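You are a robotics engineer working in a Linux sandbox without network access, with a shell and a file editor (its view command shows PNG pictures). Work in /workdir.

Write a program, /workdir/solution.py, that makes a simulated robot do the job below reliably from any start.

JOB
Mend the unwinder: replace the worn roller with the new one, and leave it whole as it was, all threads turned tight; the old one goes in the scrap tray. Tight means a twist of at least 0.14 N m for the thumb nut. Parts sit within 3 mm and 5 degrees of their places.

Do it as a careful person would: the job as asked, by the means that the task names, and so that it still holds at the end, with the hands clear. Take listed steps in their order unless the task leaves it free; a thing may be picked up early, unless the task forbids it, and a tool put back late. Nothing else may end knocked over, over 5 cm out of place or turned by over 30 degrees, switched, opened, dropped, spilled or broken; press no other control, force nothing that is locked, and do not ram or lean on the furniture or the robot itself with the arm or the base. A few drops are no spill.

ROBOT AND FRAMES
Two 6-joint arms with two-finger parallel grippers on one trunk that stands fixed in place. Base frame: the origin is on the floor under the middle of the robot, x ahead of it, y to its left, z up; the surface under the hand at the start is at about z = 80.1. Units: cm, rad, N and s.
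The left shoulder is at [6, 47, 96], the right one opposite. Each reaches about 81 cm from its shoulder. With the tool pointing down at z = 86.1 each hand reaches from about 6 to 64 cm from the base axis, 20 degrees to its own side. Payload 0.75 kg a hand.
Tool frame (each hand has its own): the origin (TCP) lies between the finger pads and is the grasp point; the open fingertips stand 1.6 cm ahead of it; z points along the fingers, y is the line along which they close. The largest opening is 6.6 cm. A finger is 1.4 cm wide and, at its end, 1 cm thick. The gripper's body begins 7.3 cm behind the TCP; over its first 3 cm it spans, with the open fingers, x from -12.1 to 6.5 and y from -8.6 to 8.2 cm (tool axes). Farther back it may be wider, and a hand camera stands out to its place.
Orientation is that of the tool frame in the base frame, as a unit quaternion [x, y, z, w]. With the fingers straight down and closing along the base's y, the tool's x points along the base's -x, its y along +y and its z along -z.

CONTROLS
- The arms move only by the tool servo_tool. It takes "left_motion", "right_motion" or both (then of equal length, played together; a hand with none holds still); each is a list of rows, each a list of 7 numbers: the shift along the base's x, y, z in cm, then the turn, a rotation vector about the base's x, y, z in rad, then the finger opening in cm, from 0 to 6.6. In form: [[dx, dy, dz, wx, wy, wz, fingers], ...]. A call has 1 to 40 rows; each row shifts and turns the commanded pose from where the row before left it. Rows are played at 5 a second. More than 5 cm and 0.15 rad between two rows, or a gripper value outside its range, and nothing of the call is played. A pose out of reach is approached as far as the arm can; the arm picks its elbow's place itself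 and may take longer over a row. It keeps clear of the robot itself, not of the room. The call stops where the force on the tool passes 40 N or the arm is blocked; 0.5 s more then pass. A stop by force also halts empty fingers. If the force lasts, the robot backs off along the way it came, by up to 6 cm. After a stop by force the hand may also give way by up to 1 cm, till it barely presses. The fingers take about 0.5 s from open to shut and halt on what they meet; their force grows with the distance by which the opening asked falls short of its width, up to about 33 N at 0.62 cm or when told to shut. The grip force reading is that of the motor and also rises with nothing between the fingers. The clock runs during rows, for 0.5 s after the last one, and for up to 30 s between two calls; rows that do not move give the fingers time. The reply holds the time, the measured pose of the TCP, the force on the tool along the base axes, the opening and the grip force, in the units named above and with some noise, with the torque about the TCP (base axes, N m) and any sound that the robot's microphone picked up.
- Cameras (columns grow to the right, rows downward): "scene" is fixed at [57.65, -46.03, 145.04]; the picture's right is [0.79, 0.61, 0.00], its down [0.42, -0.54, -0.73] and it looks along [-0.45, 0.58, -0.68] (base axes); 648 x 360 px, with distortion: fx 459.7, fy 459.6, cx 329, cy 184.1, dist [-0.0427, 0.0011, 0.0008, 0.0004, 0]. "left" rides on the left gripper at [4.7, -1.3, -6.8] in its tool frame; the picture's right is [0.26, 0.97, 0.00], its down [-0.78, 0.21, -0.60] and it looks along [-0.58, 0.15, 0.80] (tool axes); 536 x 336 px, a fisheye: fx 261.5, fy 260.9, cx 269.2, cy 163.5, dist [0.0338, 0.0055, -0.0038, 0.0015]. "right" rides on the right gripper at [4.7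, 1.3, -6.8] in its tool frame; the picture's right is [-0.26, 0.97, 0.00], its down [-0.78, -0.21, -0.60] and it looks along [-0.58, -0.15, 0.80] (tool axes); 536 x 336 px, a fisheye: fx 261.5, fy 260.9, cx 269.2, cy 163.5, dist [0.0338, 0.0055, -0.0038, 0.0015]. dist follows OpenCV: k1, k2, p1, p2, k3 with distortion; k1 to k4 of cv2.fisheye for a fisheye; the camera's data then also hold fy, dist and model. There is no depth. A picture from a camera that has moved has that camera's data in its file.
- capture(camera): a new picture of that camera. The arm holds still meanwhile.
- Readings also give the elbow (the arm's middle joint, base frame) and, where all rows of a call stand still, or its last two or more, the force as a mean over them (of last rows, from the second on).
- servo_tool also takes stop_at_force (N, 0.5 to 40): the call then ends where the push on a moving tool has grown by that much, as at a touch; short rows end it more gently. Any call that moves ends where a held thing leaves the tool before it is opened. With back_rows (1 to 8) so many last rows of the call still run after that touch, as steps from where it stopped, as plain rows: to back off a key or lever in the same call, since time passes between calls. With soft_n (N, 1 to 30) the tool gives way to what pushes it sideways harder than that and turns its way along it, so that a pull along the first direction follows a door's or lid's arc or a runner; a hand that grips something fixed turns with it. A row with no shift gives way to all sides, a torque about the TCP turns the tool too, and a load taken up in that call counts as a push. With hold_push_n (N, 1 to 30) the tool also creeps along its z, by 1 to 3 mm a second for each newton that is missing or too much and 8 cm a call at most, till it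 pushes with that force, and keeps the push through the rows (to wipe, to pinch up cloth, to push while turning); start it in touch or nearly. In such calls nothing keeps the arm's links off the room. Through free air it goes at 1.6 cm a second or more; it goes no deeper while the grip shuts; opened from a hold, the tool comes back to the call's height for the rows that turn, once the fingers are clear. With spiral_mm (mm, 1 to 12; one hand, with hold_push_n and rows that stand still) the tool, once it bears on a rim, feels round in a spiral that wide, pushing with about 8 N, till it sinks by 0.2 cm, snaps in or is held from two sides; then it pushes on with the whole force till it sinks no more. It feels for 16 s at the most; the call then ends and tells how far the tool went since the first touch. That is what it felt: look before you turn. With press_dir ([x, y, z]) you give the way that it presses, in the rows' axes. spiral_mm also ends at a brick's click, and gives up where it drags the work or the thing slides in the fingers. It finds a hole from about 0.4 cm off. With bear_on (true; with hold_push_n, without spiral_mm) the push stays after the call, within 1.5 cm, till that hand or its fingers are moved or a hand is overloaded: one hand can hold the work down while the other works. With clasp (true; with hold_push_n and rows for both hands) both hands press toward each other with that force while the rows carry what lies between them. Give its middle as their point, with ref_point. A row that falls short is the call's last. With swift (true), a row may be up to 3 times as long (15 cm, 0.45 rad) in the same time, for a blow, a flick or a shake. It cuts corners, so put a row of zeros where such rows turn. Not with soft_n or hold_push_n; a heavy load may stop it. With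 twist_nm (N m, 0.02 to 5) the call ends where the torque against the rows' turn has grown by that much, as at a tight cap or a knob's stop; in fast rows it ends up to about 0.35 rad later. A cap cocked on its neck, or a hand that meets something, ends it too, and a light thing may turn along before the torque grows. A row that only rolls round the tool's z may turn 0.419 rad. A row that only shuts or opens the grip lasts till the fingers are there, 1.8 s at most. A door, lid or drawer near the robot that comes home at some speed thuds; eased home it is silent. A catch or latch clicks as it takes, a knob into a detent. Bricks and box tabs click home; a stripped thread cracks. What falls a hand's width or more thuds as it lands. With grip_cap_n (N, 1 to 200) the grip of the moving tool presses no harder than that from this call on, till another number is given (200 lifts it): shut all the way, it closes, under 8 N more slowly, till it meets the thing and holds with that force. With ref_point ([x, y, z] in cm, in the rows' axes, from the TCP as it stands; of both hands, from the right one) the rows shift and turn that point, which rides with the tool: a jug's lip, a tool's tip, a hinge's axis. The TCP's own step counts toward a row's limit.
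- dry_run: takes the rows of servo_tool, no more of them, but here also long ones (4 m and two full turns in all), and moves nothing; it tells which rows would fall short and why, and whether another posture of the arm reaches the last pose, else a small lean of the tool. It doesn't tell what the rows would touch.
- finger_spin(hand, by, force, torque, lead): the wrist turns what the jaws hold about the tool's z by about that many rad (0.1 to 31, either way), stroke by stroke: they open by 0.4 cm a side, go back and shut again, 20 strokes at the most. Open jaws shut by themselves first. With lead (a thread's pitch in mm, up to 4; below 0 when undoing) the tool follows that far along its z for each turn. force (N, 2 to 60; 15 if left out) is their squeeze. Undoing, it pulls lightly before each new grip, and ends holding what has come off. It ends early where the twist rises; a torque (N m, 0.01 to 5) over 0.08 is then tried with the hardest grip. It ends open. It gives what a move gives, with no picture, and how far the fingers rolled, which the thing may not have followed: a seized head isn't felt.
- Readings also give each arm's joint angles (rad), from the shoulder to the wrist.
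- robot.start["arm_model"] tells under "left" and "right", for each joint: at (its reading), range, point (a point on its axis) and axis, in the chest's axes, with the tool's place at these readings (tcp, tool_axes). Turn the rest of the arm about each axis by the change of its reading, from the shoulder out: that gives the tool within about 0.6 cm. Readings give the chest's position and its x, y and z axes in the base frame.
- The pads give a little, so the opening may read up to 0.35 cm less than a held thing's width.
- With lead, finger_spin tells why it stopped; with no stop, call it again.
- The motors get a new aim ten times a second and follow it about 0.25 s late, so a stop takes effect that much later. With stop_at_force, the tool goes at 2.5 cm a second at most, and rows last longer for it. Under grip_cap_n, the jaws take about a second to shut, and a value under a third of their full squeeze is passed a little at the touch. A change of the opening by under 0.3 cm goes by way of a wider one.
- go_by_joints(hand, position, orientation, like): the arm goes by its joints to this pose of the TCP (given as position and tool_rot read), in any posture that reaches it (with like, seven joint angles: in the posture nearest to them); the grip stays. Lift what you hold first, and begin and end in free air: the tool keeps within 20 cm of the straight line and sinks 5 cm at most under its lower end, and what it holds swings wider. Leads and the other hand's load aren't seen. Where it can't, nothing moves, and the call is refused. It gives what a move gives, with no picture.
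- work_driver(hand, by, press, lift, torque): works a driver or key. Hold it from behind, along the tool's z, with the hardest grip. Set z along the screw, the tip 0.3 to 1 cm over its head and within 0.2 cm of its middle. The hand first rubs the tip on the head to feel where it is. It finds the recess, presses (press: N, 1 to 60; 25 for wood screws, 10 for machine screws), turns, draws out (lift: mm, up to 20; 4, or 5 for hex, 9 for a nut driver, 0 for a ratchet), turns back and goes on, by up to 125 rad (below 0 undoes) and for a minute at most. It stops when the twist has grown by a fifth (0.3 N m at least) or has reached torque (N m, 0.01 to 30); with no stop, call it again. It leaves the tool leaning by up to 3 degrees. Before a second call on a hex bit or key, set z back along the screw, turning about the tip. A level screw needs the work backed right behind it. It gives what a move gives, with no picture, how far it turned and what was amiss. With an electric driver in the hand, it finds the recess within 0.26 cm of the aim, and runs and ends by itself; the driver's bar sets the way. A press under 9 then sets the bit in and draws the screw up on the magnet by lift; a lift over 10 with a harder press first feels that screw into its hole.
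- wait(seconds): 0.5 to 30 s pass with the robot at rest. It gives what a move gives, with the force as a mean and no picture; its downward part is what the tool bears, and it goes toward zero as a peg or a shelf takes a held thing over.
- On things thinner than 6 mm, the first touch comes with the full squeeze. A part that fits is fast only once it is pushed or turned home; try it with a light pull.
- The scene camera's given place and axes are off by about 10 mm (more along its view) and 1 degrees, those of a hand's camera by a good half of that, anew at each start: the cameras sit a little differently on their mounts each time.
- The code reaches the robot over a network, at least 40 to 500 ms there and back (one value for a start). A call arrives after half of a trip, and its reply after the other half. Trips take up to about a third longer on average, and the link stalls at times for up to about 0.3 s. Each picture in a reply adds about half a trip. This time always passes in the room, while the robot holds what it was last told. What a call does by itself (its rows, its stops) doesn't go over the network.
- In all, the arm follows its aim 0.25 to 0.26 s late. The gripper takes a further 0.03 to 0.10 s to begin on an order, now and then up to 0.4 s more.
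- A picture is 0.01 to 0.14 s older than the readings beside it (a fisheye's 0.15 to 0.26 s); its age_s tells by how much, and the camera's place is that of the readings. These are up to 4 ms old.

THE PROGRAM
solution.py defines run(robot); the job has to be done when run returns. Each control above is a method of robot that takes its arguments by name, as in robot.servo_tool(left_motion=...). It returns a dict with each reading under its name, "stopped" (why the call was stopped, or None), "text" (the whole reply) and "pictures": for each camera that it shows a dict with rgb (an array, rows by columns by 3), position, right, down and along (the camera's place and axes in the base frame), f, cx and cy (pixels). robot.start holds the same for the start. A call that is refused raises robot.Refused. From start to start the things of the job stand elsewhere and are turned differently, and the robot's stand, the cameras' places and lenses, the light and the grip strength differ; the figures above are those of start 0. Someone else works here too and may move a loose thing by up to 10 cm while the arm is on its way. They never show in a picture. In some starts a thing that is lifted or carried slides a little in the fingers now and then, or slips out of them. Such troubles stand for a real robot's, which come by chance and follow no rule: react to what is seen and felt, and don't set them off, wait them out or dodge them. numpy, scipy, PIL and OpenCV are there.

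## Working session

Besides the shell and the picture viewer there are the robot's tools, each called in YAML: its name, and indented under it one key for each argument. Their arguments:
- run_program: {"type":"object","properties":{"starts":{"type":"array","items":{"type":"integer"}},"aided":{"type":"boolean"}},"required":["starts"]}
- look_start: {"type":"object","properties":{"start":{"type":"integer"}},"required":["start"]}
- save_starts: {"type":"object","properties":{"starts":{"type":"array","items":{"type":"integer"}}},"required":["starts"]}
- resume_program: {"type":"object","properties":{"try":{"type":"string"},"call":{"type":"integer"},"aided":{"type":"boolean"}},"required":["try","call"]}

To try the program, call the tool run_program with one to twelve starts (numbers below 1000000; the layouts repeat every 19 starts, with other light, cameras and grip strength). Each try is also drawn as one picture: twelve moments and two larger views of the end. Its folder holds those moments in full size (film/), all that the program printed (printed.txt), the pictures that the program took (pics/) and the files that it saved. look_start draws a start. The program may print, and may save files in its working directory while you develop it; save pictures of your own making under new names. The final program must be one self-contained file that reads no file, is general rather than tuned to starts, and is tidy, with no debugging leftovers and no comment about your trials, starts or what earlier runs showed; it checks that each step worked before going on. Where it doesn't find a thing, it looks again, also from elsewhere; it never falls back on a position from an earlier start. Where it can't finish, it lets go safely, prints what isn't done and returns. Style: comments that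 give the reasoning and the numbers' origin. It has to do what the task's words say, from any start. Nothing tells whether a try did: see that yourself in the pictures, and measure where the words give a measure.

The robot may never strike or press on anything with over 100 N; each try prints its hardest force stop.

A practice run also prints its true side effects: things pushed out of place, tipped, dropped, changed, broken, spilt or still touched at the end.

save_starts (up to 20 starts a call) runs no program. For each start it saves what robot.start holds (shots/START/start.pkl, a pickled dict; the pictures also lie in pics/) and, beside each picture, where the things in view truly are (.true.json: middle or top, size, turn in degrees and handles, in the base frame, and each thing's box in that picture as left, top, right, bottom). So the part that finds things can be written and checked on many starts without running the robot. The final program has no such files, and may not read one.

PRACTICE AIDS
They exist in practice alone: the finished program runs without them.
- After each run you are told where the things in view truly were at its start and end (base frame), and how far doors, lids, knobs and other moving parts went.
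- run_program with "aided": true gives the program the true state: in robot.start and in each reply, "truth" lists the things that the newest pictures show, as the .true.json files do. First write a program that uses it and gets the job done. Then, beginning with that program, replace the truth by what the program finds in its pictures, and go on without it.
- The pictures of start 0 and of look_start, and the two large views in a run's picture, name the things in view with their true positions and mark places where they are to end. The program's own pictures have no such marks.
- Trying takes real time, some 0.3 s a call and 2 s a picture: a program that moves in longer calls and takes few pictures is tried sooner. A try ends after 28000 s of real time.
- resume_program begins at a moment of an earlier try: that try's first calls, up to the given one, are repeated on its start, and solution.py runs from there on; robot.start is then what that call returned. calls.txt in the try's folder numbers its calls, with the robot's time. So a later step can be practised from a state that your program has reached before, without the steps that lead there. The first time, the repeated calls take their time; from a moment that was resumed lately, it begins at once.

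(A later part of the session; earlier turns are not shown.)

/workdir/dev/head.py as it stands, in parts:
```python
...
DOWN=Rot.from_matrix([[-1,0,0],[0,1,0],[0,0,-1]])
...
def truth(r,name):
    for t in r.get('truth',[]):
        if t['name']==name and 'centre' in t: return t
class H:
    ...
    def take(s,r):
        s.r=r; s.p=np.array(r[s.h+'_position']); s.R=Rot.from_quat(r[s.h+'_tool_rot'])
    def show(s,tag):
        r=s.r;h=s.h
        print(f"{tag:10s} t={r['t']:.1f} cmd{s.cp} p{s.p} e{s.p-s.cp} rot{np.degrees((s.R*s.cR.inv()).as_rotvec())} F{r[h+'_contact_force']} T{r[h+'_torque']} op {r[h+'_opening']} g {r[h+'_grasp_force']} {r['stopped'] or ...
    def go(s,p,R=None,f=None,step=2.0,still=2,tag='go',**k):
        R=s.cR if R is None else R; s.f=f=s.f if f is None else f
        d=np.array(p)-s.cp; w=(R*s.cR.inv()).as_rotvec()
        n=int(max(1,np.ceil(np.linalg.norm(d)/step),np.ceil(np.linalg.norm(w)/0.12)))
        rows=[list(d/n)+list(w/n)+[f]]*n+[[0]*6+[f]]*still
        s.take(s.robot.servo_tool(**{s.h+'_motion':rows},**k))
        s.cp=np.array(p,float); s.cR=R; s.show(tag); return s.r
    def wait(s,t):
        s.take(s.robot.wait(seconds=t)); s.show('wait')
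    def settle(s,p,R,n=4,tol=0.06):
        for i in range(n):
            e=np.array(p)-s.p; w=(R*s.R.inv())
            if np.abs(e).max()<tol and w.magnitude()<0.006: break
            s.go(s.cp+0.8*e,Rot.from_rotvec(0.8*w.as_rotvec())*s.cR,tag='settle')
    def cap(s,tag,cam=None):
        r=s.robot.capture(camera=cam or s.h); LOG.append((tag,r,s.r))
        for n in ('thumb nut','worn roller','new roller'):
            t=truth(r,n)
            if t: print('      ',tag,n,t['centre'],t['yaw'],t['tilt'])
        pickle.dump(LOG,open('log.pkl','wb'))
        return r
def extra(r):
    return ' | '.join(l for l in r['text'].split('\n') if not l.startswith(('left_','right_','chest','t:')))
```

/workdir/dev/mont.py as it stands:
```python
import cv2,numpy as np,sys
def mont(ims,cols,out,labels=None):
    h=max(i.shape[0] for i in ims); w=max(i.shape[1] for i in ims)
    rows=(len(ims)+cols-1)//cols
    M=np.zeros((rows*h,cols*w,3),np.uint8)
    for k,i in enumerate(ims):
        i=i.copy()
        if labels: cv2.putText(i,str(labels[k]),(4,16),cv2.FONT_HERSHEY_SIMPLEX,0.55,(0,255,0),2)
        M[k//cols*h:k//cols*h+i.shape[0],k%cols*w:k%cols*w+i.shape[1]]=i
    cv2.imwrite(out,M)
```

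```bash
cd /workdir; cut -c1-150 runs/003_start0/printed.txt | head -50
cat > dev/showlog.py <<'E'
import sys,pickle; sys.path.insert(0,'/workdir/dev')
from mont import *
L=pickle.load(open(sys.argv[1],'rb'))
sel=eval(sys.argv[2]) if len(sys.argv)>2 else range(len(L))
crop=eval(sys.argv[3]) if len(sys.argv)>3 else None
S=float(sys.argv[4]) if len(sys.argv)>4 else 1
ims=[];lab=[]
for i in sel:
    tag,r=L[i][:2]
    p=list(r['pictures'].values())[0]; im=p['rgb'][:,:,::-1].copy()
    if crop: im=im[crop[1]:crop[3],crop[0]:crop[2]]
    ims.append(cv2.resize(im,None,fx=S,fy=S,interpolation=cv2.INTER_CUBIC));lab.append(f'{i}{tag}')
mont(ims,max(1,min(len(ims),int(1700//ims[0].shape[1]))),'/workdir/view/a.png',lab)
E
python3 dev/showlog.py runs/003_start0/log.pkl "range(5)" "(130,20,400,230)" 2
```

```text
go         t=3.1 cmd[ 30.  28. 105.] p[ 30.24  27.75 105.15] e[ 0.24 -0.25  0.15] rot[-0.11  0.23  0.11] F[9.6, -7.8, 3.5] T[-0.16, -0.09, 0.01] op 6.
go         t=5.8 cmd[29.2 -3.3 96.8] p[28.99 -3.73 96.94] e[-0.21 -0.43  0.14] rot[0.23 0.   0.11] F[-7.4, -14.6, -2.5] T[-0.24, 0.26, 0.07] op 6.59 g
wait       t=7.6 cmd[29.2 -3.3 96.8] p[29.   -3.69 96.95] e[-0.2  -0.39  0.15] rot[0.23 0.   0.11] F[-6.1, -12.7, -1.7] T[-0.22, 0.21, 0.02] op 6.59 g
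wait       t=11.3 cmd[29.2 -3.3 96.8] p[29.01 -3.61 96.95] e[-0.19 -0.31  0.15] rot[ 0.34 -0.11  0.11] F[-5.1, -9.2, -0.9] T[-0.18, 0.19, 0.03] op 6.5
ax2 0.2    t=12.7 cmd[29.2 -3.3 97. ] p[29.05 -3.58 97.07] e[-0.15 -0.28  0.07] rot[ 0.46 -0.11  0.11] F[-6.2, -13.8, -3.7] T[0.32, -0.09, 0.03] op 6.
ax2 0.2    t=14.1 cmd[29.2 -3.3 97.2] p[29.04 -3.53 97.28] e[-0.16 -0.23  0.08] rot[ 0.46 -0.23  0.11] F[-6.4, -15.1, -4.4] T[0.32, -0.08, 0.02] op 6.
ax2 0.2    t=15.4 cmd[29.2 -3.3 97.4] p[29.07 -3.47 97.52] e[-0.13 -0.17  0.12] rot[ 0.46 -0.23  0.11] F[-7.3, -15.3, -4.5] T[0.3, -0.13, 0.05] op 6.5
ax2 0.2    t=16.8 cmd[29.2 -3.3 97.6] p[29.03 -3.47 97.68] e[-0.17 -0.17  0.08] rot[ 0.46 -0.23  0.11] F[-4.7, -9.5, -2.0] T[0.16, -0.02, 0.01] op 6.5
ax2 0.5    t=18.1 cmd[29.2 -3.3 98.1] p[29.08 -3.47 98.15] e[-0.12 -0.17  0.05] rot[ 0.34 -0.11  0.11] F[-6.6, -14.5, -5.2] T[0.3, -0.13, 0.02] op 6.5
ax2 0.5    t=19.5 cmd[29.2 -3.3 98.6] p[29.08 -3.42 98.59] e[-0.12 -0.12 -0.01] rot[ 0.34 -0.11  0.11] F[-7.6, -14.7, -5.0] T[0.31, -0.12, -0.02] op 6
ax2 -0.2   t=20.8 cmd[29.2 -3.3 98.4] p[29.09 -3.42 98.58] e[-0.11 -0.12  0.18] rot[ 0.34 -0.11  0.11] F[2.1, 3.3, 4.1] T[-0.26, 0.24, 0.0] op 6.59 g 
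ax2 -0.2   t=22.2 cmd[29.2 -3.3 98.2] p[29.11 -3.37 98.55] e[-0.09 -0.07  0.35] rot[ 0.46 -0.23  0.11] F[2.2, 2.4, 4.4] T[-0.25, 0.17, 0.05] op 6.59 g
ax2 -0.2   t=23.5 cmd[29.2 -3.3 98. ] p[29.09 -3.39 98.19] e[-0.11 -0.09  0.19] rot[ 0.46 -0.23  0.11] F[3.1, 5.1, 4.6] T[-0.23, 0.19, 0.01] op 6.59 g
ax2 -0.2   t=24.9 cmd[29.2 -3.3 97.8] p[29.09 -3.4  98.13] e[-0.11 -0.1   0.33] rot[ 0.46 -0.23  0.11] F[2.0, 3.3, 5.1] T[-0.27, 0.2, 0.02] op 6.59 g 
ax2 -0.5   t=26.2 cmd[29.2 -3.3 97.3] p[29.11 -3.39 97.66] e[-0.09 -0.09  0.36] rot[ 0.46 -0.34  0.11] F[1.8, 3.1, 4.6] T[-0.27, 0.16, 0.0] op 6.59 g 
ax2 -0.5   t=27.6 cmd[29.2 -3.3 96.8] p[29.12 -3.37 97.2 ] e[-0.08 -0.07  0.4 ] rot[ 0.57 -0.34  0.11] F[1.7, 3.0, 4.3] T[-0.26, 0.19, 0.01] op 6.59 g
ax0 0.2    t=28.9 cmd[29.4 -3.3 96.8] p[29.12 -3.37 97.17] e[-0.28 -0.07  0.37] rot[ 0.57 -0.34  0.11] F[-3.8, -5.1, 1.4] T[-0.04, 0.02, -0.01] op 6.5
ax0 0.2    t=30.3 cmd[29.6 -3.3 96.8] p[29.32 -3.43 97.07] e[-0.28 -0.13  0.27] rot[ 0.46 -0.34  0.  ] F[-5.9, -11.4, -1.6] T[0.16, -0.07, -0.02] op 6
ax0 0.2    t=31.7 cmd[29.8 -3.3 96.8] p[29.46 -3.45 97.04] e[-0.34 -0.15  0.24] rot[ 0.46 -0.34  0.  ] F[-9.3, -14.7, -3.3] T[0.22, -0.08, -0.03] op 6
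ax0 0.2    t=33.0 cmd[30.  -3.3 96.8] p[29.67 -3.46 97.08] e[-0.33 -0.16  0.28] rot[ 0.46 -0.34  0.  ] F[-8.8, -14.9, -3.6] T[0.31, -0.12, -0.06] op 6
ax0 0.5    t=34.4 cmd[30.5 -3.3 96.8] p[30.18 -3.51 96.95] e[-0.32 -0.21  0.15] rot[ 0.46 -0.34  0.  ] F[-8.8, -15.3, -4.5] T[0.3, -0.14, -0.04] op 6.
ax0 0.5    t=35.7 cmd[31.  -3.3 96.8] p[30.69 -3.54 96.98] e[-0.31 -0.24  0.18] rot[ 0.46 -0.34  0.  ] F[-9.4, -14.9, -5.0] T[0.31, -0.13, -0.04] op 6
ax0 -0.2   t=37.1 cmd[30.8 -3.3 96.8] p[30.71 -3.53 97.  ] e[-0.09 -0.23  0.2 ] rot[ 0.46 -0.34  0.  ] F[-7.9, -15.2, -3.6] T[0.32, -0.17, -0.01] op 6
ax0 -0.2   t=38.5 cmd[30.6 -3.3 96.8] p[30.7  -3.52 96.99] e[ 0.1  -0.22  0.19] rot[ 0.46 -0.34  0.  ] F[-0.5, -3.1, 0.5] T[0.05, -0.03, 0.0] op 6.59 
ax0 -0.2   t=39.8 cmd[30.4 -3.3 96.8] p[30.41 -3.44 96.86] e[ 0.01 -0.14  0.06] rot[ 0.34 -0.23  0.11] F[3.8, 4.7, 5.1] T[-0.19, 0.14, 0.05] op 6.59 g
ax0 -0.2   t=41.2 cmd[30.2 -3.3 96.8] p[30.21 -3.43 96.74] e[ 0.01 -0.13 -0.06] rot[ 0.23 -0.11  0.11] F[3.6, 4.9, 3.8] T[-0.27, 0.19, 0.06] op 6.59 g
ax0 -0.5   t=42.5 cmd[29.7 -3.3 96.8] p[29.79 -3.43 96.3 ] e[ 0.09 -0.13 -0.5 ] rot[-0.23  0.11  0.11] F[5.3, 9.5, 2.5] T[-0.29, 0.19, 0.03] op 6.59 g
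ax0 -0.5   t=43.9 cmd[29.2 -3.3 96.8] p[29.29 -3.52 95.8 ] e[ 0.09 -0.22 -1.  ] rot[-0.8   0.46  0.11] F[7.5, 13.0, 3.5] T[-0.25, 0.17, 0.03] op 6.59 
ax1 0.2    t=45.2 cmd[29.2 -3.1 96.8] p[29.17 -3.43 95.85] e[-0.03 -0.33 -0.95] rot[-0.8   0.34  0.11] F[-2.7, -4.9, -4.9] T[0.17, -0.02, 0.04] op 6.5
ax1 0.2    t=46.6 cmd[29.2 -2.9 96.8] p[29.22 -3.24 96.1 ] e[ 0.02 -0.34 -0.7 ] rot[-0.46  0.23  0.11] F[-3.0, -8.0, -5.1] T[0.28, -0.12, 0.0] op 6.59
ax1 0.2    t=47.9 cmd[29.2 -2.7 96.8] p[29.27 -3.04 96.52] e[ 0.07 -0.34 -0.28] rot[0.   0.   0.11] F[-5.5, -12.1, -4.5] T[0.3, -0.14, 0.06] op 6.59 g
ax1 0.2    t=49.3 cmd[29.2 -2.5 96.8] p[29.29 -2.93 96.76] e[ 0.09 -0.43 -0.04] rot[ 0.23 -0.11  0.11] F[-6.7, -14.3, -5.3] T[0.29, -0.15, 0.04] op 6.
ax1 0.5    t=50.6 cmd[29.2 -2.  96.8] p[29.32 -2.34 96.96] e[ 0.12 -0.34  0.16] rot[ 0.46 -0.34  0.11] F[-8.3, -16.7, -3.7] T[0.31, -0.11, 0.01] op 6.
ax1 0.5    t=52.0 cmd[29.2 -1.5 96.8] p[29.32 -1.93 96.94] e[ 0.12 -0.43  0.14] rot[ 0.46 -0.34  0.  ] F[-6.0, -13.2, -2.6] T[0.19, -0.07, 0.04] op 6.
ax1 -0.2   t=53.3 cmd[29.2 -1.7 96.8] p[29.31 -1.92 96.94] e[ 0.11 -0.22  0.14] rot[ 0.46 -0.34  0.11] F[-5.1, -10.1, -2.3] T[0.29, -0.14, 0.03] op 6.
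ax1 -0.2   t=54.6 cmd[29.2 -1.9 96.8] p[29.25 -2.05 96.73] e[ 0.05 -0.15 -0.07] rot[ 0.11 -0.11  0.11] F[4.1, 6.8, 3.6] T[-0.2, 0.13, -0.02] op 6.59 g
ax1 -0.2   t=56.0 cmd[29.2 -2.1 96.8] p[29.19 -2.14 96.57] e[-0.01 -0.04 -0.23] rot[-0.11  0.    0.11] F[4.1, 8.8, 4.1] T[-0.26, 0.18, 0.02] op 6.59 g
ax1 -0.2   t=57.4 cmd[29.2 -2.3 96.8] p[29.08 -2.4  95.95] e[-0.12 -0.1  -0.85] rot[-0.57  0.23  0.11] F[3.1, 7.5, 1.1] T[-0.12, 0.08, -0.04] op 6.59 
ax1 -0.5   t=58.7 cmd[29.2 -2.8 96.8] p[29.06 -2.79 95.24] e[-0.14  0.01 -1.56] rot[-1.38  0.69  0.  ] F[9.0, 18.5, 2.0] T[-0.26, 0.2, -0.04] op 6.59 
ax1 -0.5   t=60.1 cmd[29.2 -3.3 96.8] p[29.08 -3.34 95.17] e[-0.12 -0.04 -1.63] rot[-1.38  0.69  0.  ] F[9.4, 18.8, 1.9] T[-0.28, 0.17, -0.01] op 6.59
go         t=61.9 cmd[29.2 -3.3 91.8] p[29.08 -3.43 91.7 ] e[-0.12 -0.13 -0.1 ] rot[ 0.11 -0.11  0.  ] F[0.4, 3.4, 2.0] T[-0.33, 0.15, -0.01] op 6.59 
wait       t=64.6 cmd[29.2 -3.3 91.8] p[29.09 -3.45 91.66] e[-0.11 -0.15 -0.14] rot[ 0.11 -0.11  0.  ] F[2.3, 4.7, 2.4] T[-0.23, 0.13, -0.04] op 6.59 
go         t=66.4 cmd[29.2 -3.3 96.8] p[29.03 -3.53 94.99] e[-0.17 -0.23 -1.81] rot[-1.72  0.92  0.  ] F[0.1, 2.1, -6.7] T[0.3, -0.12, 0.0] op 6.59 g 
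wait       t=69.2 cmd[29.2 -3.3 96.8] p[29.05 -3.5  95.13] e[-0.15 -0.2  -1.67] rot[-1.49  0.8   0.  ] F[2.7, 4.8, -4.0] T[0.13, -0.07, -0.05] op 6.59
go         t=71.1 cmd[29.2 -3.3 89.8] p[29.08 -3.63 90.52] e[-0.12 -0.33  0.72] rot[ 0.57 -0.34  0.  ] F[-0.1, 2.0, 5.8] T[-0.29, 0.11, 0.0] op 4.49 g
settle     t=72.4 cmd[29.3  -3.04 89.22] p[29.06 -3.64 89.54] e[-0.24 -0.6   0.32] rot[ 0.11 -0.16  0.  ] F[-7.8, -13.1, 0.2] T[-0.1, 0.02, -0.02] op 
settle     t=73.8 cmd[29.41 -2.76 89.43] p[29.28 -3.3  89.75] e[-0.13 -0.54  0.32] rot[ 0.3 -0.3 -0. ] F[-7.7, -14.2, -1.3] T[0.22, -0.21, 0.02] op 4.
settle     t=75.1 cmd[29.34 -2.76 89.47] p[29.29 -3.27 89.79] e[-0.05 -0.51  0.32] rot[ 0.39 -0.39 -0.  ] F[-7.0, -13.5, -0.5] T[0.25, -0.18, 0.01] op
settle     t=76.5 cmd[29.27 -2.79 89.48] p[29.24 -3.2  89.75] e[-0.03 -0.41  0.27] rot[ 0.6  -0.25 -0.  ] F[-6.6, -11.8, 0.0] T[0.26, -0.23, 0.01] op 
       pre thumb nut [29.2, -3.3, 86.8] -90.0 0
```

View /workdir/view/a.png

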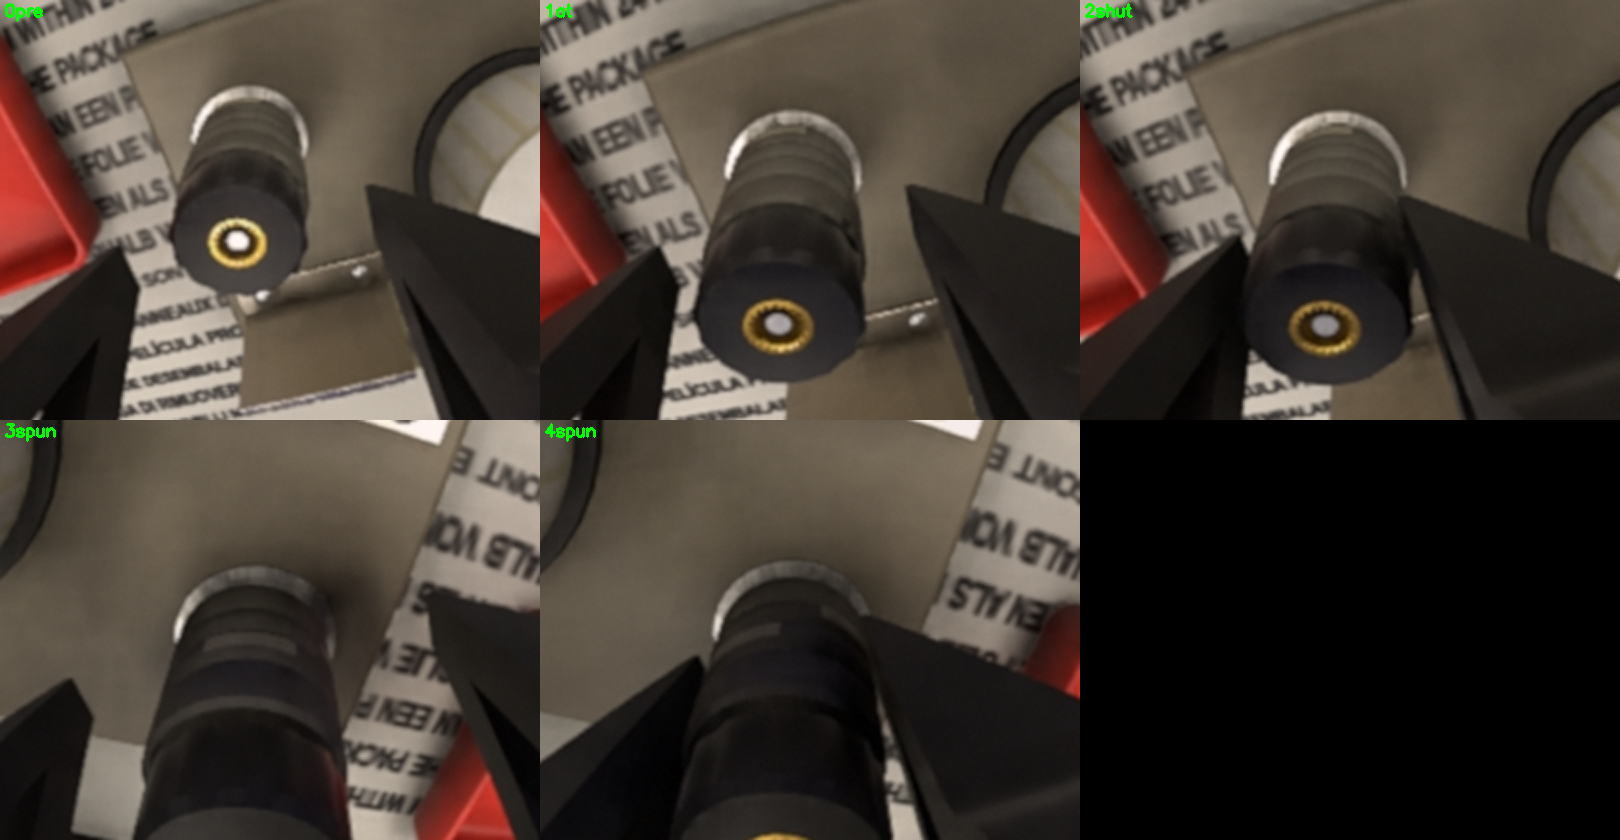

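```bash
cd /workdir; python3 - <<'E'
s=open('dev/head.py').read()
s=s.replace("        r=s.r;h=s.h\n","        r=s.r;h=s.h\n        MOV.append((tag,h,s.cp.copy(),s.cR.as_quat(),{k:v for k,v in r.items() if k!='pictures'})); pickle.dump(MOV,open('mov.pkl','wb'))\n        t=truth(r,WATCH[0]); tt=f\"{t['centre']} {t['yaw']} {t['tilt']}\" if t else ''\n")
s=s.replace("{r['stopped'] or ''}\")","{r['stopped'] or ''} {tt}\")").replace("LOG=[]","LOG=[]; MOV=[]; WATCH=['thumb nut']")
s=s.replace("cmd{s.cp} p{s.p}","p{s.p}").replace("rot{np.degrees((s.R*s.cR.inv()).as_rotvec())}","rot{np.degrees((s.R*s.cR.inv()).as_rotvec()).round(1)}")
s=s.replace("        for n in ('thumb nut','worn roller','new roller'):\n            t=truth(r,n)\n            if t: print('      ',tag,n,t['centre'],t['yaw'],t['tilt'])\n","")
s=s.replace("    def wait(s,t):","""    def roll(s,a,dz=0,f=None,per=0.3,tag='roll',still=1,**k):
        s.f=f=s.f if f is None else f
        n=int(np.ceil(abs(a)/per)); z=s.cR.as_matrix()[:,2]
        rows=[list(z*dz/n)+list(z*a/n)+[f]]*n+[[0]*6+[f]]*still
        s.take(s.robot.servo_tool(**{s.h+'_motion':rows},**k))
        s.cp=s.cp+z*dz; s.cR=Rot.from_rotvec(z*a)*s.cR; s.show(tag); return s.r
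    def wait(s,t):""")
open('dev/head.py','w').write(s)
E
cat dev/head.py > solution.py; cat >> solution.py <<'E'
def run(robot):
    L=H(robot,'left'); R=H(robot,'right')
    nut=np.array(truth(robot.start,'thumb nut')['centre'])
    L.go([30,28,105],DOWN)
    R.go(nut+[0,0,10],DOWN)
    R.go(nut+[0,0,3],f=4.5)
    R.settle(nut+[0,0,3],DOWN,n=2)
    R.cap('pre')
    R.go(R.cp+[0,0,-1.8],step=0.7)
    R.settle(nut+[0,0,1.2],DOWN)
    print(extra(R.r))
    R.cap('at')
    R.roll(1.5,f=3.8)
    for i in range(8):
        R.go(R.cp,f=0,still=2,tag='shut')
        R.roll(-3.0,dz=-0.05)
        if i%2==0: R.cap('spun')
        R.go(R.cp,f=3.8,still=1,tag='open')
        R.roll(3.0,per=0.4)
E
```

```text
(no output)
```

run_program:
  starts: [0]
  aided: true

```text
start 0: the program ran to its end; ended at 96 s after 49 calls; force stops 0; side effects: none; picture: runs/004_start0/film.png
truly, at the start (base frame, cm): new roller middle [42.0, 6.6, 82.0], turned -75.0 degrees; thumb nut middle [29.2, -3.3, 86.8], turned -90.0 degrees; worn roller middle [29.2, -3.3, 84.0], turned -90.0 degrees; scrap tray top [27.3, -14.3, 80.4], turned 93.0 degrees; unwinder middle [31.0, 1.5, 83.7], turned -90.0 degrees; read button middle [48.2, -0.2, 81.4], slid to -0.0 (shut 0.0, open 0.4); scrap tray middle [27.3, -14.3, 81.2], turned 93.0 degrees; reagent reservoir middle [52.0, -13.5, 81.5], turned -94.0 degrees; well plate lid middle [52.0, 33.8, 81.7], turned -93.0 degrees; six-well plate middle [52.0, 33.8, 81.0], turned -93.0 degrees; shaker power switch middle [67.4, 1.8, 86.1], turned to 0.0 degrees (shut 0.0, open 60.0); lab beaker middle [69.5, 11.5, 84.7], turned -90.0 degrees; barcode label middle [66.9, 17.6, 80.6], turned 1.0 degrees; wash bottle middle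 [63.5, -17.4, 90.5], turned 110.0 degrees; shaker speed dial middle [67.4, -9.6, 86.1], turned to 0.0 degrees (shut 0.0, open 300.0); twelve-well plate middle [66.8, 24.0, 81.0], turned -89.0 degrees
truly, at the end (base frame, cm): new roller middle [42.0, 6.6, 82.0], turned -75.0 degrees; thumb nut middle [29.1, -3.3, 87.1], turned -167.0 degrees; worn roller middle [29.1, -3.3, 84.0], turned -91.0 degrees; scrap tray top [27.3, -14.3, 80.4], turned 93.0 degrees; unwinder middle [30.9, 1.4, 83.7], turned -91.0 degrees; scrap tray middle [27.3, -14.3, 81.2], turned 93.0 degrees; read button middle [48.2, -0.2, 81.4], slid to -0.0 (shut 0.0, open 0.4); reagent reservoir middle [52.0, -13.5, 81.5], turned -94.0 degrees; well plate lid middle [52.0, 33.8, 81.7], turned -93.0 degrees; six-well plate middle [52.0, 33.8, 81.0], turned -93.0 degrees; labeller power switch middle [52.8, 44.9, 83.9], turned to 60.0 degrees (shut 0.0, open 60.0); wash bottle middle [63.5, -17.4, 90.5], turned 110.0 degrees; shaker power switch middle [67.4, 1.8, 86.1], turned to 0.0 degrees (shut 0.0, open 60.0); lab beaker middle [69.5, 11.5, 84.7], turned -90.0 degrees; barcode label middle [66.9, 17.6, 80.6], turned 1.0 degrees; twelve-well plate middle [66.8, 24.0, 81.0], turned -89.0 degrees
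truly, parts that move: read button slides from 0 (shut) to 4 (open) mm: -0 at the start, -0 to -0 on the way, -0 at the end; shaker power switch turns from 0 (shut) to 60 (open) degrees: 0 at the start, 0 to 0 on the way, 0 at the end; shaker speed dial turns from 0 (shut) to 300 (open) degrees: 0 at the start, 0 to 0 on the way, 0 at the end; labeller power switch turns from 0 (shut) to 60 (open) degrees: 60 at the start, 60 to 60 on the way, 60 at the end
-9.2, 1.4] T[0.17, -0.27, 0.02] op 2.65 g 32.9  [29.1, -3.3, 86.9] -129.0 0
roll       t=62.5 p[29.27 -3.58 88.23] e[-0.01 -0.48  0.02] rot[ 0.   0.7 -0.1] F[-7.3, -12.9, -0.7] T[0.07, -0.57, -0.05] op 2.65 g 32.8  [29.1, -3.3, 87.0] 40.0 0
open       t=65.1 p[29.29 -3.57 88.22] e[ 0.01 -0.47  0.01] rot[0.  0.7 0. ] F[3.5, 5.2, 1.1] T[-0.23, 0.18, -0.02] op 3.84 g 0.2  [29.1, -3.3, 87.0] 40.0 0
roll       t=67.7 p[29.25 -3.47 88.06] e[-0.03 -0.37 -0.15] rot[-1.6 -0.6  0.5] F[-7.6, -15.1, -0.8] T[0.23, -0.19, 0.09] op 3.84 g 0.2  [29.1, -3.3, 87.0] 40.0 0
shut       t=69.2 p[29.24 -3.46 88.05] e[-0.04 -0.36 -0.16] rot[-1.6 -0.6  0.5] F[-2.6, -7.6, 2.5] T[0.07, 0.04, -0.01] op 2.64 g 33.3  [29.1, -3.3, 87.0] 40.0 0
roll       t=72.2 p[29.23 -3.58 88.07] e[-0.05 -0.48 -0.19] rot[ 0.1  0.8 -0.1] F[-7.1, -13.5, -2.9] T[0.26, -0.55, -0.05] op 2.64 g 33.1  [29.1, -3.3, 87.0] -148.0 0
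open       t=74.4 p[29.26 -3.57 88.05] e[-0.02 -0.47 -0.21] rot[0.  0.5 0. ] F[3.9, 7.1, 2.0] T[-0.27, 0.2, -0.01] op 3.74 g 0.0  [29.1, -3.3, 87.0] -147.0 0
roll       t=77.0 p[29.25 -3.5  88.27] e[-0.03 -0.4   0.01] rot[-1.3 -0.7  0.7] F[-6.7, -13.9, -0.1] T[0.3, -0.09, 0.01] op 3.74 g 0.2  [29.1, -3.3, 87.0] -147.0 0
shut       t=78.5 p[29.26 -3.48 88.27] e[-0.02 -0.38  0.01] rot[-1.6 -0.6  0.4] F[-7.3, -14.3, -0.3] T[0.25, -0.21, 0.01] op 2.69 g 33.0  [29.1, -3.3, 87.0] -147.0 0
roll       t=81.5 p[29.29 -3.51 88.26] e[ 0.01 -0.41 -0.05] rot[0.  1.  0.5] F[-9.4, -15.8, -1.3] T[0.21, -0.71, -0.02] op 2.7 g 33.3  [29.1, -3.3, 87.1] 24.0 0
open       t=84.2 p[29.28 -3.52 88.26] e[-0.   -0.42 -0.05] rot[0.  0.9 0.6] F[3.5, 4.8, 1.3] T[-0.25, 0.19, 0.02] op 3.79 g 0.1  [29.1, -3.3, 87.1] 24.0 0
roll       t=86.8 p[29.17 -3.48 88.28] e[-0.11 -0.38 -0.03] rot[-1.5 -0.7  0.7] F[-6.3, -11.2, 0.2] T[0.18, 0.0, 0.04] op 3.79 g 0.0  [29.1, -3.3, 87.1] 24.0 0
shut       t=88.4 p[29.21 -3.49 88.29] e[-0.07 -0.39 -0.02] rot[-1.4 -0.8  0.5] F[-3.8, -9.7, 1.0] T[0.2, -0.22, 0.03] op 2.61 g 32.9  [29.1, -3.3, 87.1] 24.0 0
roll       t=91.3 p[29.23 -3.54 88.28] e[-0.05 -0.44 -0.08] rot[0.  0.7 0.5] F[-8.6, -15.4, 0.6] T[0.04, -0.66, -0.06] op 2.63 g 32.9  [29.1, -3.3, 87.1] -167.0 0
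open       t=93.5 p[29.25 -3.53 88.27] e[-0.03 -0.43 -0.09] rot[0.1 0.5 0.6] F[3.6, 6.3, 2.3] T[-0.23, 0.25, 0.02] op 3.83 g 0.0  [29.1, -3.3, 87.1] -167.0 0
roll       t=96.1 p[29.22 -3.46 88.24] e[-0.06 -0.36 -0.12] rot[-1.4 -0.8  0.9] F[-3.6, -8.0, 0.2] T[0.11, -0.13, 0.05] op 3.83 g 0.1  [29.1, -3.3, 87.1] -167.0 0
```

```bash
cd /workdir; cut -c1-175 runs/004_start0/printed.txt | sed -n 6,24p; python3 dev/showlog.py runs/004_start0/log.pkl "range(6)" "(130,20,400,230)" 2; tail -2 runs/004_start0/calls.txt
```

```text
go         t=12.5 p[29.32 -3.04 88.32] e[-0.13 -0.16  0.5 ] rot[ 0.7 -0.3  0. ] F[0.5, 2.5, 5.4] T[-0.32, 0.13, -0.02] op 4.48 g 0.2  [29.2, -3.3, 86.8] -90.0 0
settle     t=13.9 p[29.28 -3.24 87.93] e[-0.07 -0.16  0.37] rot[ 0.8 -0.4  0.1] F[0.1, 0.0, 3.0] T[0.07, 0.07, -0.01] op 4.48 g 0.0  [29.2, -3.3, 86.8] -90.0 0
settle     t=15.3 p[29.23 -3.28 87.82] e[-0.06 -0.15  0.2 ] rot[ 0.7 -0.4  0.2] F[-0.5, -1.1, 2.6] T[0.04, 0.06, -0.01] op 4.48 g 0.1  [29.2, -3.3, 86.8] -90.0 0
settle     t=16.6 p[29.18 -3.36 87.75] e[-0.08 -0.21 -0.01] rot[ 0.5 -0.4  0.3] F[1.3, 1.6, 1.0] T[0.24, -0.05, 0.04] op 4.48 g 0.1  [29.2, -3.3, 86.8] -90.0 0
settle     t=18.0 p[29.14 -3.45 87.77] e[-0.14 -0.35 -0.19] rot[ 0.1 -0.1  0.4] F[-4.1, -7.5, -1.3] T[0.35, -0.1, 0.04] op 4.48 g 0.0  [29.2, -3.3, 86.8] -90.0 0
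right joints allow a turn about the tool's z of: [1.92, -4.014]
roll       t=20.3 p[29.19 -3.56 88.25] e[-0.09 -0.46  0.29] rot[-0.9 -0.6  0.2] F[-5.7, -12.6, -0.3] T[0.29, -0.07, 0.02] op 3.82 g 0.1  [29.2, -3.3, 86.8] -90.0 0
shut       t=21.8 p[29.25 -3.55 88.27] e[-0.03 -0.45  0.31] rot[-1.2 -0.8  0.2] F[-6.2, -13.8, -0.7] T[0.41, -0.25, 0.02] op 2.66 g 33.3  [29.1, -3.3, 86.8] -91.0 0
roll       t=24.8 p[29.28 -3.5  88.28] e[-0.   -0.4   0.27] rot[ 0.   0.9 -0.3] F[-7.0, -13.0, -0.2] T[0.15, -0.67, -0.01] op 2.66 g 32.6  [29.1, -3.3, 86.8] 79.0 0
open       t=27.4 p[29.32 -3.47 88.28] e[ 0.04 -0.37  0.27] rot[ 0.1  0.8 -0.1] F[2.6, 5.6, 1.8] T[-0.24, 0.23, 0.01] op 3.79 g 0.1  [29.1, -3.3, 86.8] 79.0 0
roll       t=30.0 p[29.18 -3.49 88.22] e[-0.1  -0.39  0.21] rot[-1.1 -0.8  0.1] F[-7.6, -15.6, -0.2] T[0.24, -0.05, 0.0] op 3.79 g 0.0  [29.1, -3.3, 86.8] 79.0 0
shut       t=31.5 p[29.22 -3.49 88.23] e[-0.06 -0.39  0.22] rot[-1.1 -0.8  0.1] F[-6.6, -13.8, 0.6] T[0.29, -0.19, 0.05] op 2.61 g 33.1  [29.1, -3.3, 86.8] 79.0 0
roll       t=34.5 p[29.28 -3.53 88.21] e[-0.   -0.43  0.15] rot[0.1 0.8 0. ] F[-5.4, -10.3, 1.7] T[0.05, -0.48, 0.0] op 2.61 g 33.0  [29.1, -3.3, 86.9] -111.0 0
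open       t=36.6 p[29.3  -3.53 88.2 ] e[ 0.02 -0.43  0.14] rot[0.3 0.6 0.1] F[3.5, 6.6, 1.6] T[-0.24, 0.21, 0.01] op 3.83 g 0.1  [29.1, -3.3, 86.9] -111.0 0
roll       t=39.3 p[29.19 -3.52 88.17] e[-0.09 -0.42  0.11] rot[-1.2 -0.8  0.4] F[-3.6, -6.2, 0.7] T[0.06, 0.04, -0.01] op 3.83 g 0.0  [29.1, -3.3, 86.9] -111.0 0
shut       t=40.9 p[29.2  -3.52 88.17] e[-0.08 -0.42  0.11] rot[-1.2 -0.8  0.2] F[-6.7, -14.0, 0.2] T[0.22, -0.25, 0.05] op 2.67 g 33.0  [29.1, -3.3, 86.9] -111.0 0
roll       t=43.8 p[29.24 -3.53 88.18] e[-0.04 -0.43  0.07] rot[-0.1  1.  -0.1] F[-7.3, -15.5, -0.8] T[0.29, -0.69, -0.03] op 2.67 g 33.4  [29.1, -3.3, 86.9] 62.0 0
open       t=46.2 p[29.29 -3.51 88.16] e[ 0.01 -0.41  0.05] rot[-0.1  0.9  0.1] F[3.2, 6.0, 0.8] T[-0.22, 0.2, -0.04] op 3.76 g 0.1  [29.1, -3.3, 86.9] 62.0 0
roll       t=48.8 p[29.25 -3.47 88.24] e[-0.03 -0.37  0.13] rot[-1.4 -0.6  0.5] F[-5.1, -12.4, 0.4] T[0.13, -0.07, 0.03] op 3.76 g 0.0  [29.1, -3.3, 86.9] 62.0 0
48 93.5 s servo_tool
49 96.1 s servo_tool
```

View /workdir/view/a.png

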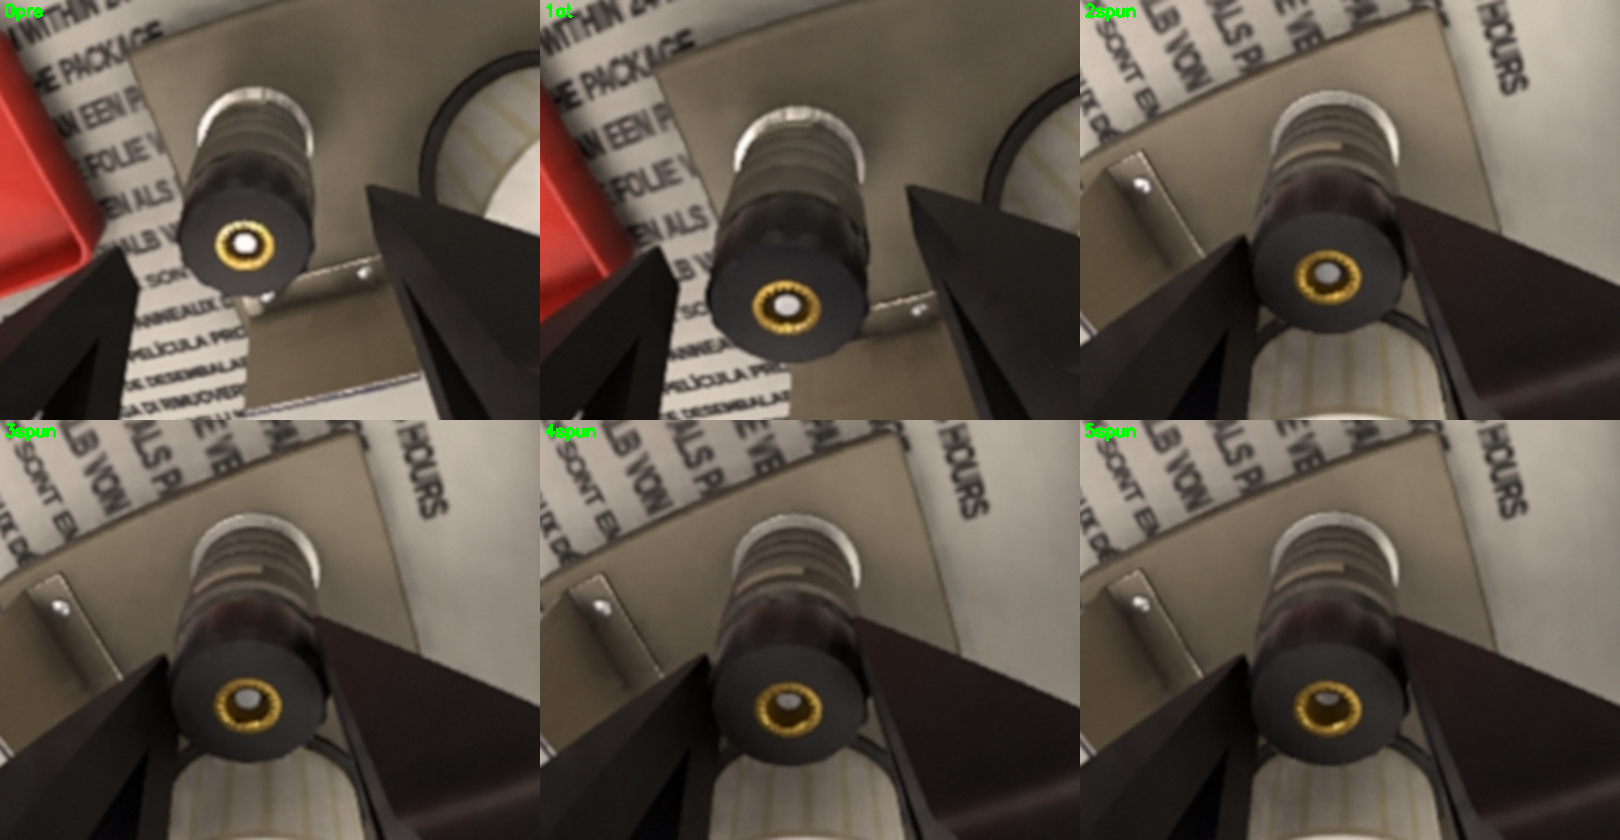

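```bash
cd /workdir; cat dev/head.py > solution.py; cat >> solution.py <<'E'
def run(robot):
    R=H(robot,'right')
    R.cp=R.p-[-0.06,-0.36,-0.12]; R.cR=Rot.from_rotvec(np.radians([-1.4,-0.8,0.9])).inv()*R.R; R.f=3.8
    for i in range(14):
        R.go(R.cp,f=0,still=2,tag='shut')
        R.roll(-3.0,dz=-0.04)
        if i%2==0: R.cap('spun')
        R.go(R.cp,f=3.8,still=1,tag='open')
        R.roll(3.0,per=0.4,tag='back')
    R.cap('end')
E
```

```text
(no output)
```

resume_program:
  try: "runs/004_start0"
  call: 49
  aided: true

```text
start 0: the program ran to its end; ended at 224 s after 64 calls; force stops 0; side effects: none; picture: runs/005_start0/film.png
truly, at the start (base frame, cm): new roller middle [42.0, 6.6, 82.0], turned -75.0 degrees; thumb nut middle [29.2, -3.3, 86.8], turned -90.0 degrees; worn roller middle [29.2, -3.3, 84.0], turned -90.0 degrees; scrap tray top [27.3, -14.3, 80.4], turned 93.0 degrees; unwinder middle [31.0, 1.5, 83.7], turned -90.0 degrees; read button middle [48.2, -0.2, 81.4], slid to -0.0 (shut 0.0, open 0.4); scrap tray middle [27.3, -14.3, 81.2], turned 93.0 degrees; reagent reservoir middle [52.0, -13.5, 81.5], turned -94.0 degrees; well plate lid middle [52.0, 33.8, 81.7], turned -93.0 degrees; six-well plate middle [52.0, 33.8, 81.0], turned -93.0 degrees; shaker power switch middle [67.4, 1.8, 86.1], turned to 0.0 degrees (shut 0.0, open 60.0); lab beaker middle [69.5, 11.5, 84.7], turned -90.0 degrees; barcode label middle [66.9, 17.6, 80.6], turned 1.0 degrees; wash bottle middle [63.5, -17.4, 90.5], turned 110.0 degrees; shaker speed dial middle [67.4, -9.6, 86.1], turned to 0.0 degrees (shut 0.0, open 300.0); twelve-well plate middle [66.8, 24.0, 81.0], turned -89.0 degrees
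truly, at the end (base frame, cm): new roller middle [42.0, 6.6, 82.0], turned -75.0 degrees; thumb nut middle [29.0, -3.3, 87.4], turned 78.0 degrees; worn roller middle [29.0, -3.4, 84.0], turned -91.0 degrees; scrap tray top [27.3, -14.3, 80.4], turned 93.0 degrees; unwinder middle [30.9, 1.4, 83.7], turned -91.0 degrees; scrap tray middle [27.3, -14.3, 81.2], turned 93.0 degrees; read button middle [48.2, -0.2, 81.4], slid to -0.0 (shut 0.0, open 0.4); reagent reservoir middle [52.0, -13.5, 81.5], turned -94.0 degrees; well plate lid middle [52.0, 33.8, 81.7], turned -93.0 degrees; six-well plate middle [52.0, 33.8, 81.0], turned -93.0 degrees; labeller power switch middle [52.8, 44.9, 83.9], turned to 60.0 degrees (shut 0.0, open 60.0); wash bottle middle [63.5, -17.4, 90.5], turned 110.0 degrees; shaker power switch middle [67.4, 1.8, 86.1], turned to 0.0 degrees (shut 0.0, open 60.0); lab beaker middle [69.5, 11.5, 84.7], turned -90.0 degrees; barcode label middle [66.9, 17.6, 80.6], turned 1.0 degrees; twelve-well plate middle [66.8, 24.0, 81.0], turned -89.0 degrees
truly, parts that move: read button slides from 0 (shut) to 4 (open) mm: -0 at the start, -0 to -0 on the way, -0 at the end; shaker power switch turns from 0 (shut) to 60 (open) degrees: 0 at the start, 0 to 0 on the way, 0 at the end; shaker speed dial turns from 0 (shut) to 300 (open) degrees: 0 at the start, 0 to 0 on the way, 0 at the end; labeller power switch turns from 0 (shut) to 60 (open) degrees: 60 at the start, 60 to 60 on the way, 60 at the end
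-0.22, -0.01] op 2.61 g 32.6  [29.1, -3.3, 87.4] 109.0 0
roll       t=191.2 p[29.23 -3.49 88.24] e[-0.04 -0.32 -0.6 ] rot[0.3 0.9 1.2] F[-5.8, -12.4, 0.8] T[0.21, -0.22, -0.01] op 2.61 g 33.2  [29.0, -3.3, 87.4] -80.0 3
open       t=193.7 p[29.27 -3.51 88.22] e[-0.   -0.34 -0.62] rot[0.4 0.7 1.2] F[3.7, 5.6, 2.4] T[-0.25, 0.21, 0.02] op 3.82 g 0.0  [29.1, -3.3, 87.4] -80.0 0
back       t=196.3 p[29.17 -3.55 88.21] e[-0.1  -0.38 -0.63] rot[-1.5 -0.6  1.6] F[-7.7, -14.8, -0.7] T[0.37, -0.12, -0.01] op 3.82 g 0.1  [29.1, -3.3, 87.4] -80.0 0
shut       t=197.9 p[29.22 -3.52 88.2 ] e[-0.05 -0.35 -0.64] rot[-1.5 -0.6  1.6] F[-1.5, -2.6, 2.2] T[-0.32, 0.06, 0.02] op 2.64 g 33.0  [29.0, -3.4, 87.4] -77.0 0
roll       t=200.8 p[29.21 -3.52 88.21] e[-0.06 -0.35 -0.67] rot[0.  1.2 1.1] F[-7.3, -15.8, 0.3] T[0.19, -0.25, -0.05] op 2.64 g 33.1  [29.0, -3.3, 87.4] 95.0 2
open       t=202.8 p[29.26 -3.52 88.2 ] e[-0.01 -0.35 -0.68] rot[0.1 0.9 1.1] F[4.0, 6.6, 0.9] T[-0.24, 0.23, 0.01] op 3.83 g 0.0  [29.0, -3.3, 87.4] 95.0 0
back       t=205.4 p[29.19 -3.46 88.16] e[-0.08 -0.29 -0.72] rot[-1.6 -0.6  1.6] F[-7.0, -15.0, -0.9] T[0.23, -0.19, 0.09] op 3.83 g 0.1  [29.0, -3.3, 87.4] 95.0 0
shut       t=206.9 p[29.19 -3.44 88.19] e[-0.08 -0.27 -0.69] rot[-1.6 -0.5  1.5] F[-7.3, -13.6, -0.2] T[0.25, -0.22, -0.01] op 2.7 g 32.8  [29.0, -3.3, 87.4] 95.0 0
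roll       t=209.9 p[29.21 -3.56 88.21] e[-0.06 -0.39 -0.71] rot[0.  1.2 1.2] F[-7.5, -16.1, -0.1] T[0.21, -0.25, -0.01] op 2.7 g 33.2  [29.0, -3.3, 87.4] -93.0 2
open       t=212.9 p[29.24 -3.61 88.22] e[-0.03 -0.44 -0.7 ] rot[-0.   1.1  1.3] F[-4.6, -7.3, -1.7] T[0.22, -0.18, 0.01] op 3.79 g 0.0  [29.0, -3.3, 87.4] -93.0 0
back       t=215.5 p[29.19 -3.49 88.19] e[-0.08 -0.32 -0.73] rot[-1.5 -0.6  1.5] F[-6.9, -14.0, -0.5] T[0.14, -0.07, 0.06] op 3.79 g 0.0  [29.0, -3.3, 87.4] -93.0 0
shut       t=217.1 p[29.19 -3.46 88.19] e[-0.08 -0.29 -0.73] rot[-1.5 -0.4  1.5] F[-7.7, -14.4, -0.4] T[0.25, -0.24, -0.01] op 2.67 g 33.3  [29.0, -3.3, 87.4] -93.0 0
roll       t=220.0 p[29.24 -3.53 88.21] e[-0.03 -0.36 -0.75] rot[0.1 0.9 1.1] F[-7.0, -16.7, 0.4] T[0.18, -0.23, 0.0] op 2.66 g 32.9  [29.0, -3.3, 87.4] 78.0 1
open       t=221.4 p[29.17 -3.5  88.15] e[-0.1  -0.33 -0.81] rot[0.  1.2 1.1] F[-7.5, -14.0, -0.8] T[0.27, -0.19, -0.01] op 3.76 g 0.1  [29.0, -3.3, 87.4] 78.0 0
back       t=224.0 p[29.15 -3.54 88.13] e[-0.12 -0.37 -0.83] rot[-1.6 -0.5  2. ] F[-7.2, -14.6, -0.1] T[0.12, -0.05, 0.0] op 3.76 g 0.2  [29.0, -3.3, 87.4] 78.0 0
```

```bash
cd /workdir; grep -E '^(roll)' runs/005_start0/printed.txt | cut -c1-175; python3 dev/showlog.py runs/005_start0/log.pkl "[0,1,2,3,4,7]" "(130,20,400,230)" 2; tail -4 runs/005_start0/calls.txt
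```

```text
roll       t=97.8 p[29.25 -3.46 88.28] e[-0.02 -0.28 -0.16] rot[-0.1  1.   0.6] F[-8.1, -14.3, 0.0] T[0.24, -0.78, -0.03] op 2.6 g 32.9  [29.1, -3.3, 87.2] 9.0 0
roll       t=107.5 p[29.26 -3.47 88.23] e[-0.01 -0.29 -0.25] rot[-0.1  0.9  0.6] F[-5.3, -8.3, 1.5] T[-0.14, -0.58, 0.0] op 2.65 g 32.9  [29.1, -3.3, 87.2] -179.0 0
roll       t=116.3 p[29.24 -3.61 88.13] e[-0.03 -0.43 -0.39] rot[-0.2  0.9  0.6] F[-8.6, -14.8, 0.3] T[0.24, -0.74, 0.0] op 2.71 g 33.2  [29.1, -3.3, 87.3] -8.0 0
roll       t=126.0 p[29.25 -3.52 88.22] e[-0.02 -0.34 -0.34] rot[-0.1  1.   0.7] F[-7.7, -14.5, -0.3] T[0.18, -0.79, -0.07] op 2.64 g 33.0  [29.1, -3.3, 87.3] 162.0 0
roll       t=135.3 p[29.24 -3.5  88.24] e[-0.03 -0.32 -0.36] rot[0.4 1.1 0.8] F[-4.9, -10.9, 4.1] T[0.15, -0.24, -0.02] op 2.65 g 33.3  [29.0, -3.3, 87.4] -25.0 2
roll       t=145.0 p[29.21 -3.52 88.21] e[-0.06 -0.34 -0.43] rot[0.3 1.1 0.6] F[-4.5, -9.9, 2.5] T[0.04, 0.03, -0.1] op 2.69 g 32.5  [29.0, -3.3, 87.4] 148.0 2
roll       t=154.3 p[29.2  -3.48 88.19] e[-0.07 -0.3  -0.49] rot[0.3 1.1 0.9] F[-6.3, -11.6, -0.3] T[0.29, -0.18, -0.08] op 2.66 g 33.2  [29.0, -3.3, 87.4] -44.0 2
roll       t=163.9 p[29.22 -3.55 88.21] e[-0.05 -0.37 -0.51] rot[0.4 1.1 1. ] F[-6.1, -10.5, -0.3] T[0.22, -0.25, -0.07] op 2.64 g 33.2  [29.0, -3.3, 87.4] 127.0 3
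roll       t=173.2 p[29.2  -3.62 88.17] e[-0.07 -0.44 -0.59] rot[-0.2  1.1  0.9] F[-7.8, -16.1, 0.2] T[0.28, -0.18, -0.03] op 2.68 g 33.1  [29.0, -3.3, 87.4] -61.0 2
roll       t=182.1 p[29.22 -3.5  88.17] e[-0.05 -0.33 -0.63] rot[0.1 1.2 0.9] F[-8.4, -17.0, 0.2] T[0.22, -0.24, 0.01] op 2.69 g 33.2  [29.0, -3.3, 87.4] 111.0 3
roll       t=191.2 p[29.23 -3.49 88.24] e[-0.04 -0.32 -0.6 ] rot[0.3 0.9 1.2] F[-5.8, -12.4, 0.8] T[0.21, -0.22, -0.01] op 2.61 g 33.2  [29.0, -3.3, 87.4] -80.0 3
roll       t=200.8 p[29.21 -3.52 88.21] e[-0.06 -0.35 -0.67] rot[0.  1.2 1.1] F[-7.3, -15.8, 0.3] T[0.19, -0.25, -0.05] op 2.64 g 33.1  [29.0, -3.3, 87.4] 95.0 2
roll       t=209.9 p[29.21 -3.56 88.21] e[-0.06 -0.39 -0.71] rot[0.  1.2 1.2] F[-7.5, -16.1, -0.1] T[0.21, -0.25, -0.01] op 2.7 g 33.2  [29.0, -3.3, 87.4] -93.0 2
roll       t=220.0 p[29.24 -3.53 88.21] e[-0.03 -0.36 -0.75] rot[0.1 0.9 1.1] F[-7.0, -16.7, 0.4] T[0.18, -0.23, 0.0] op 2.66 g 32.9  [29.0, -3.3, 87.4] 78.0 1
110 220.0 s servo_tool
111 221.4 s servo_tool
112 224.0 s servo_tool
113 224.2 s capture
```

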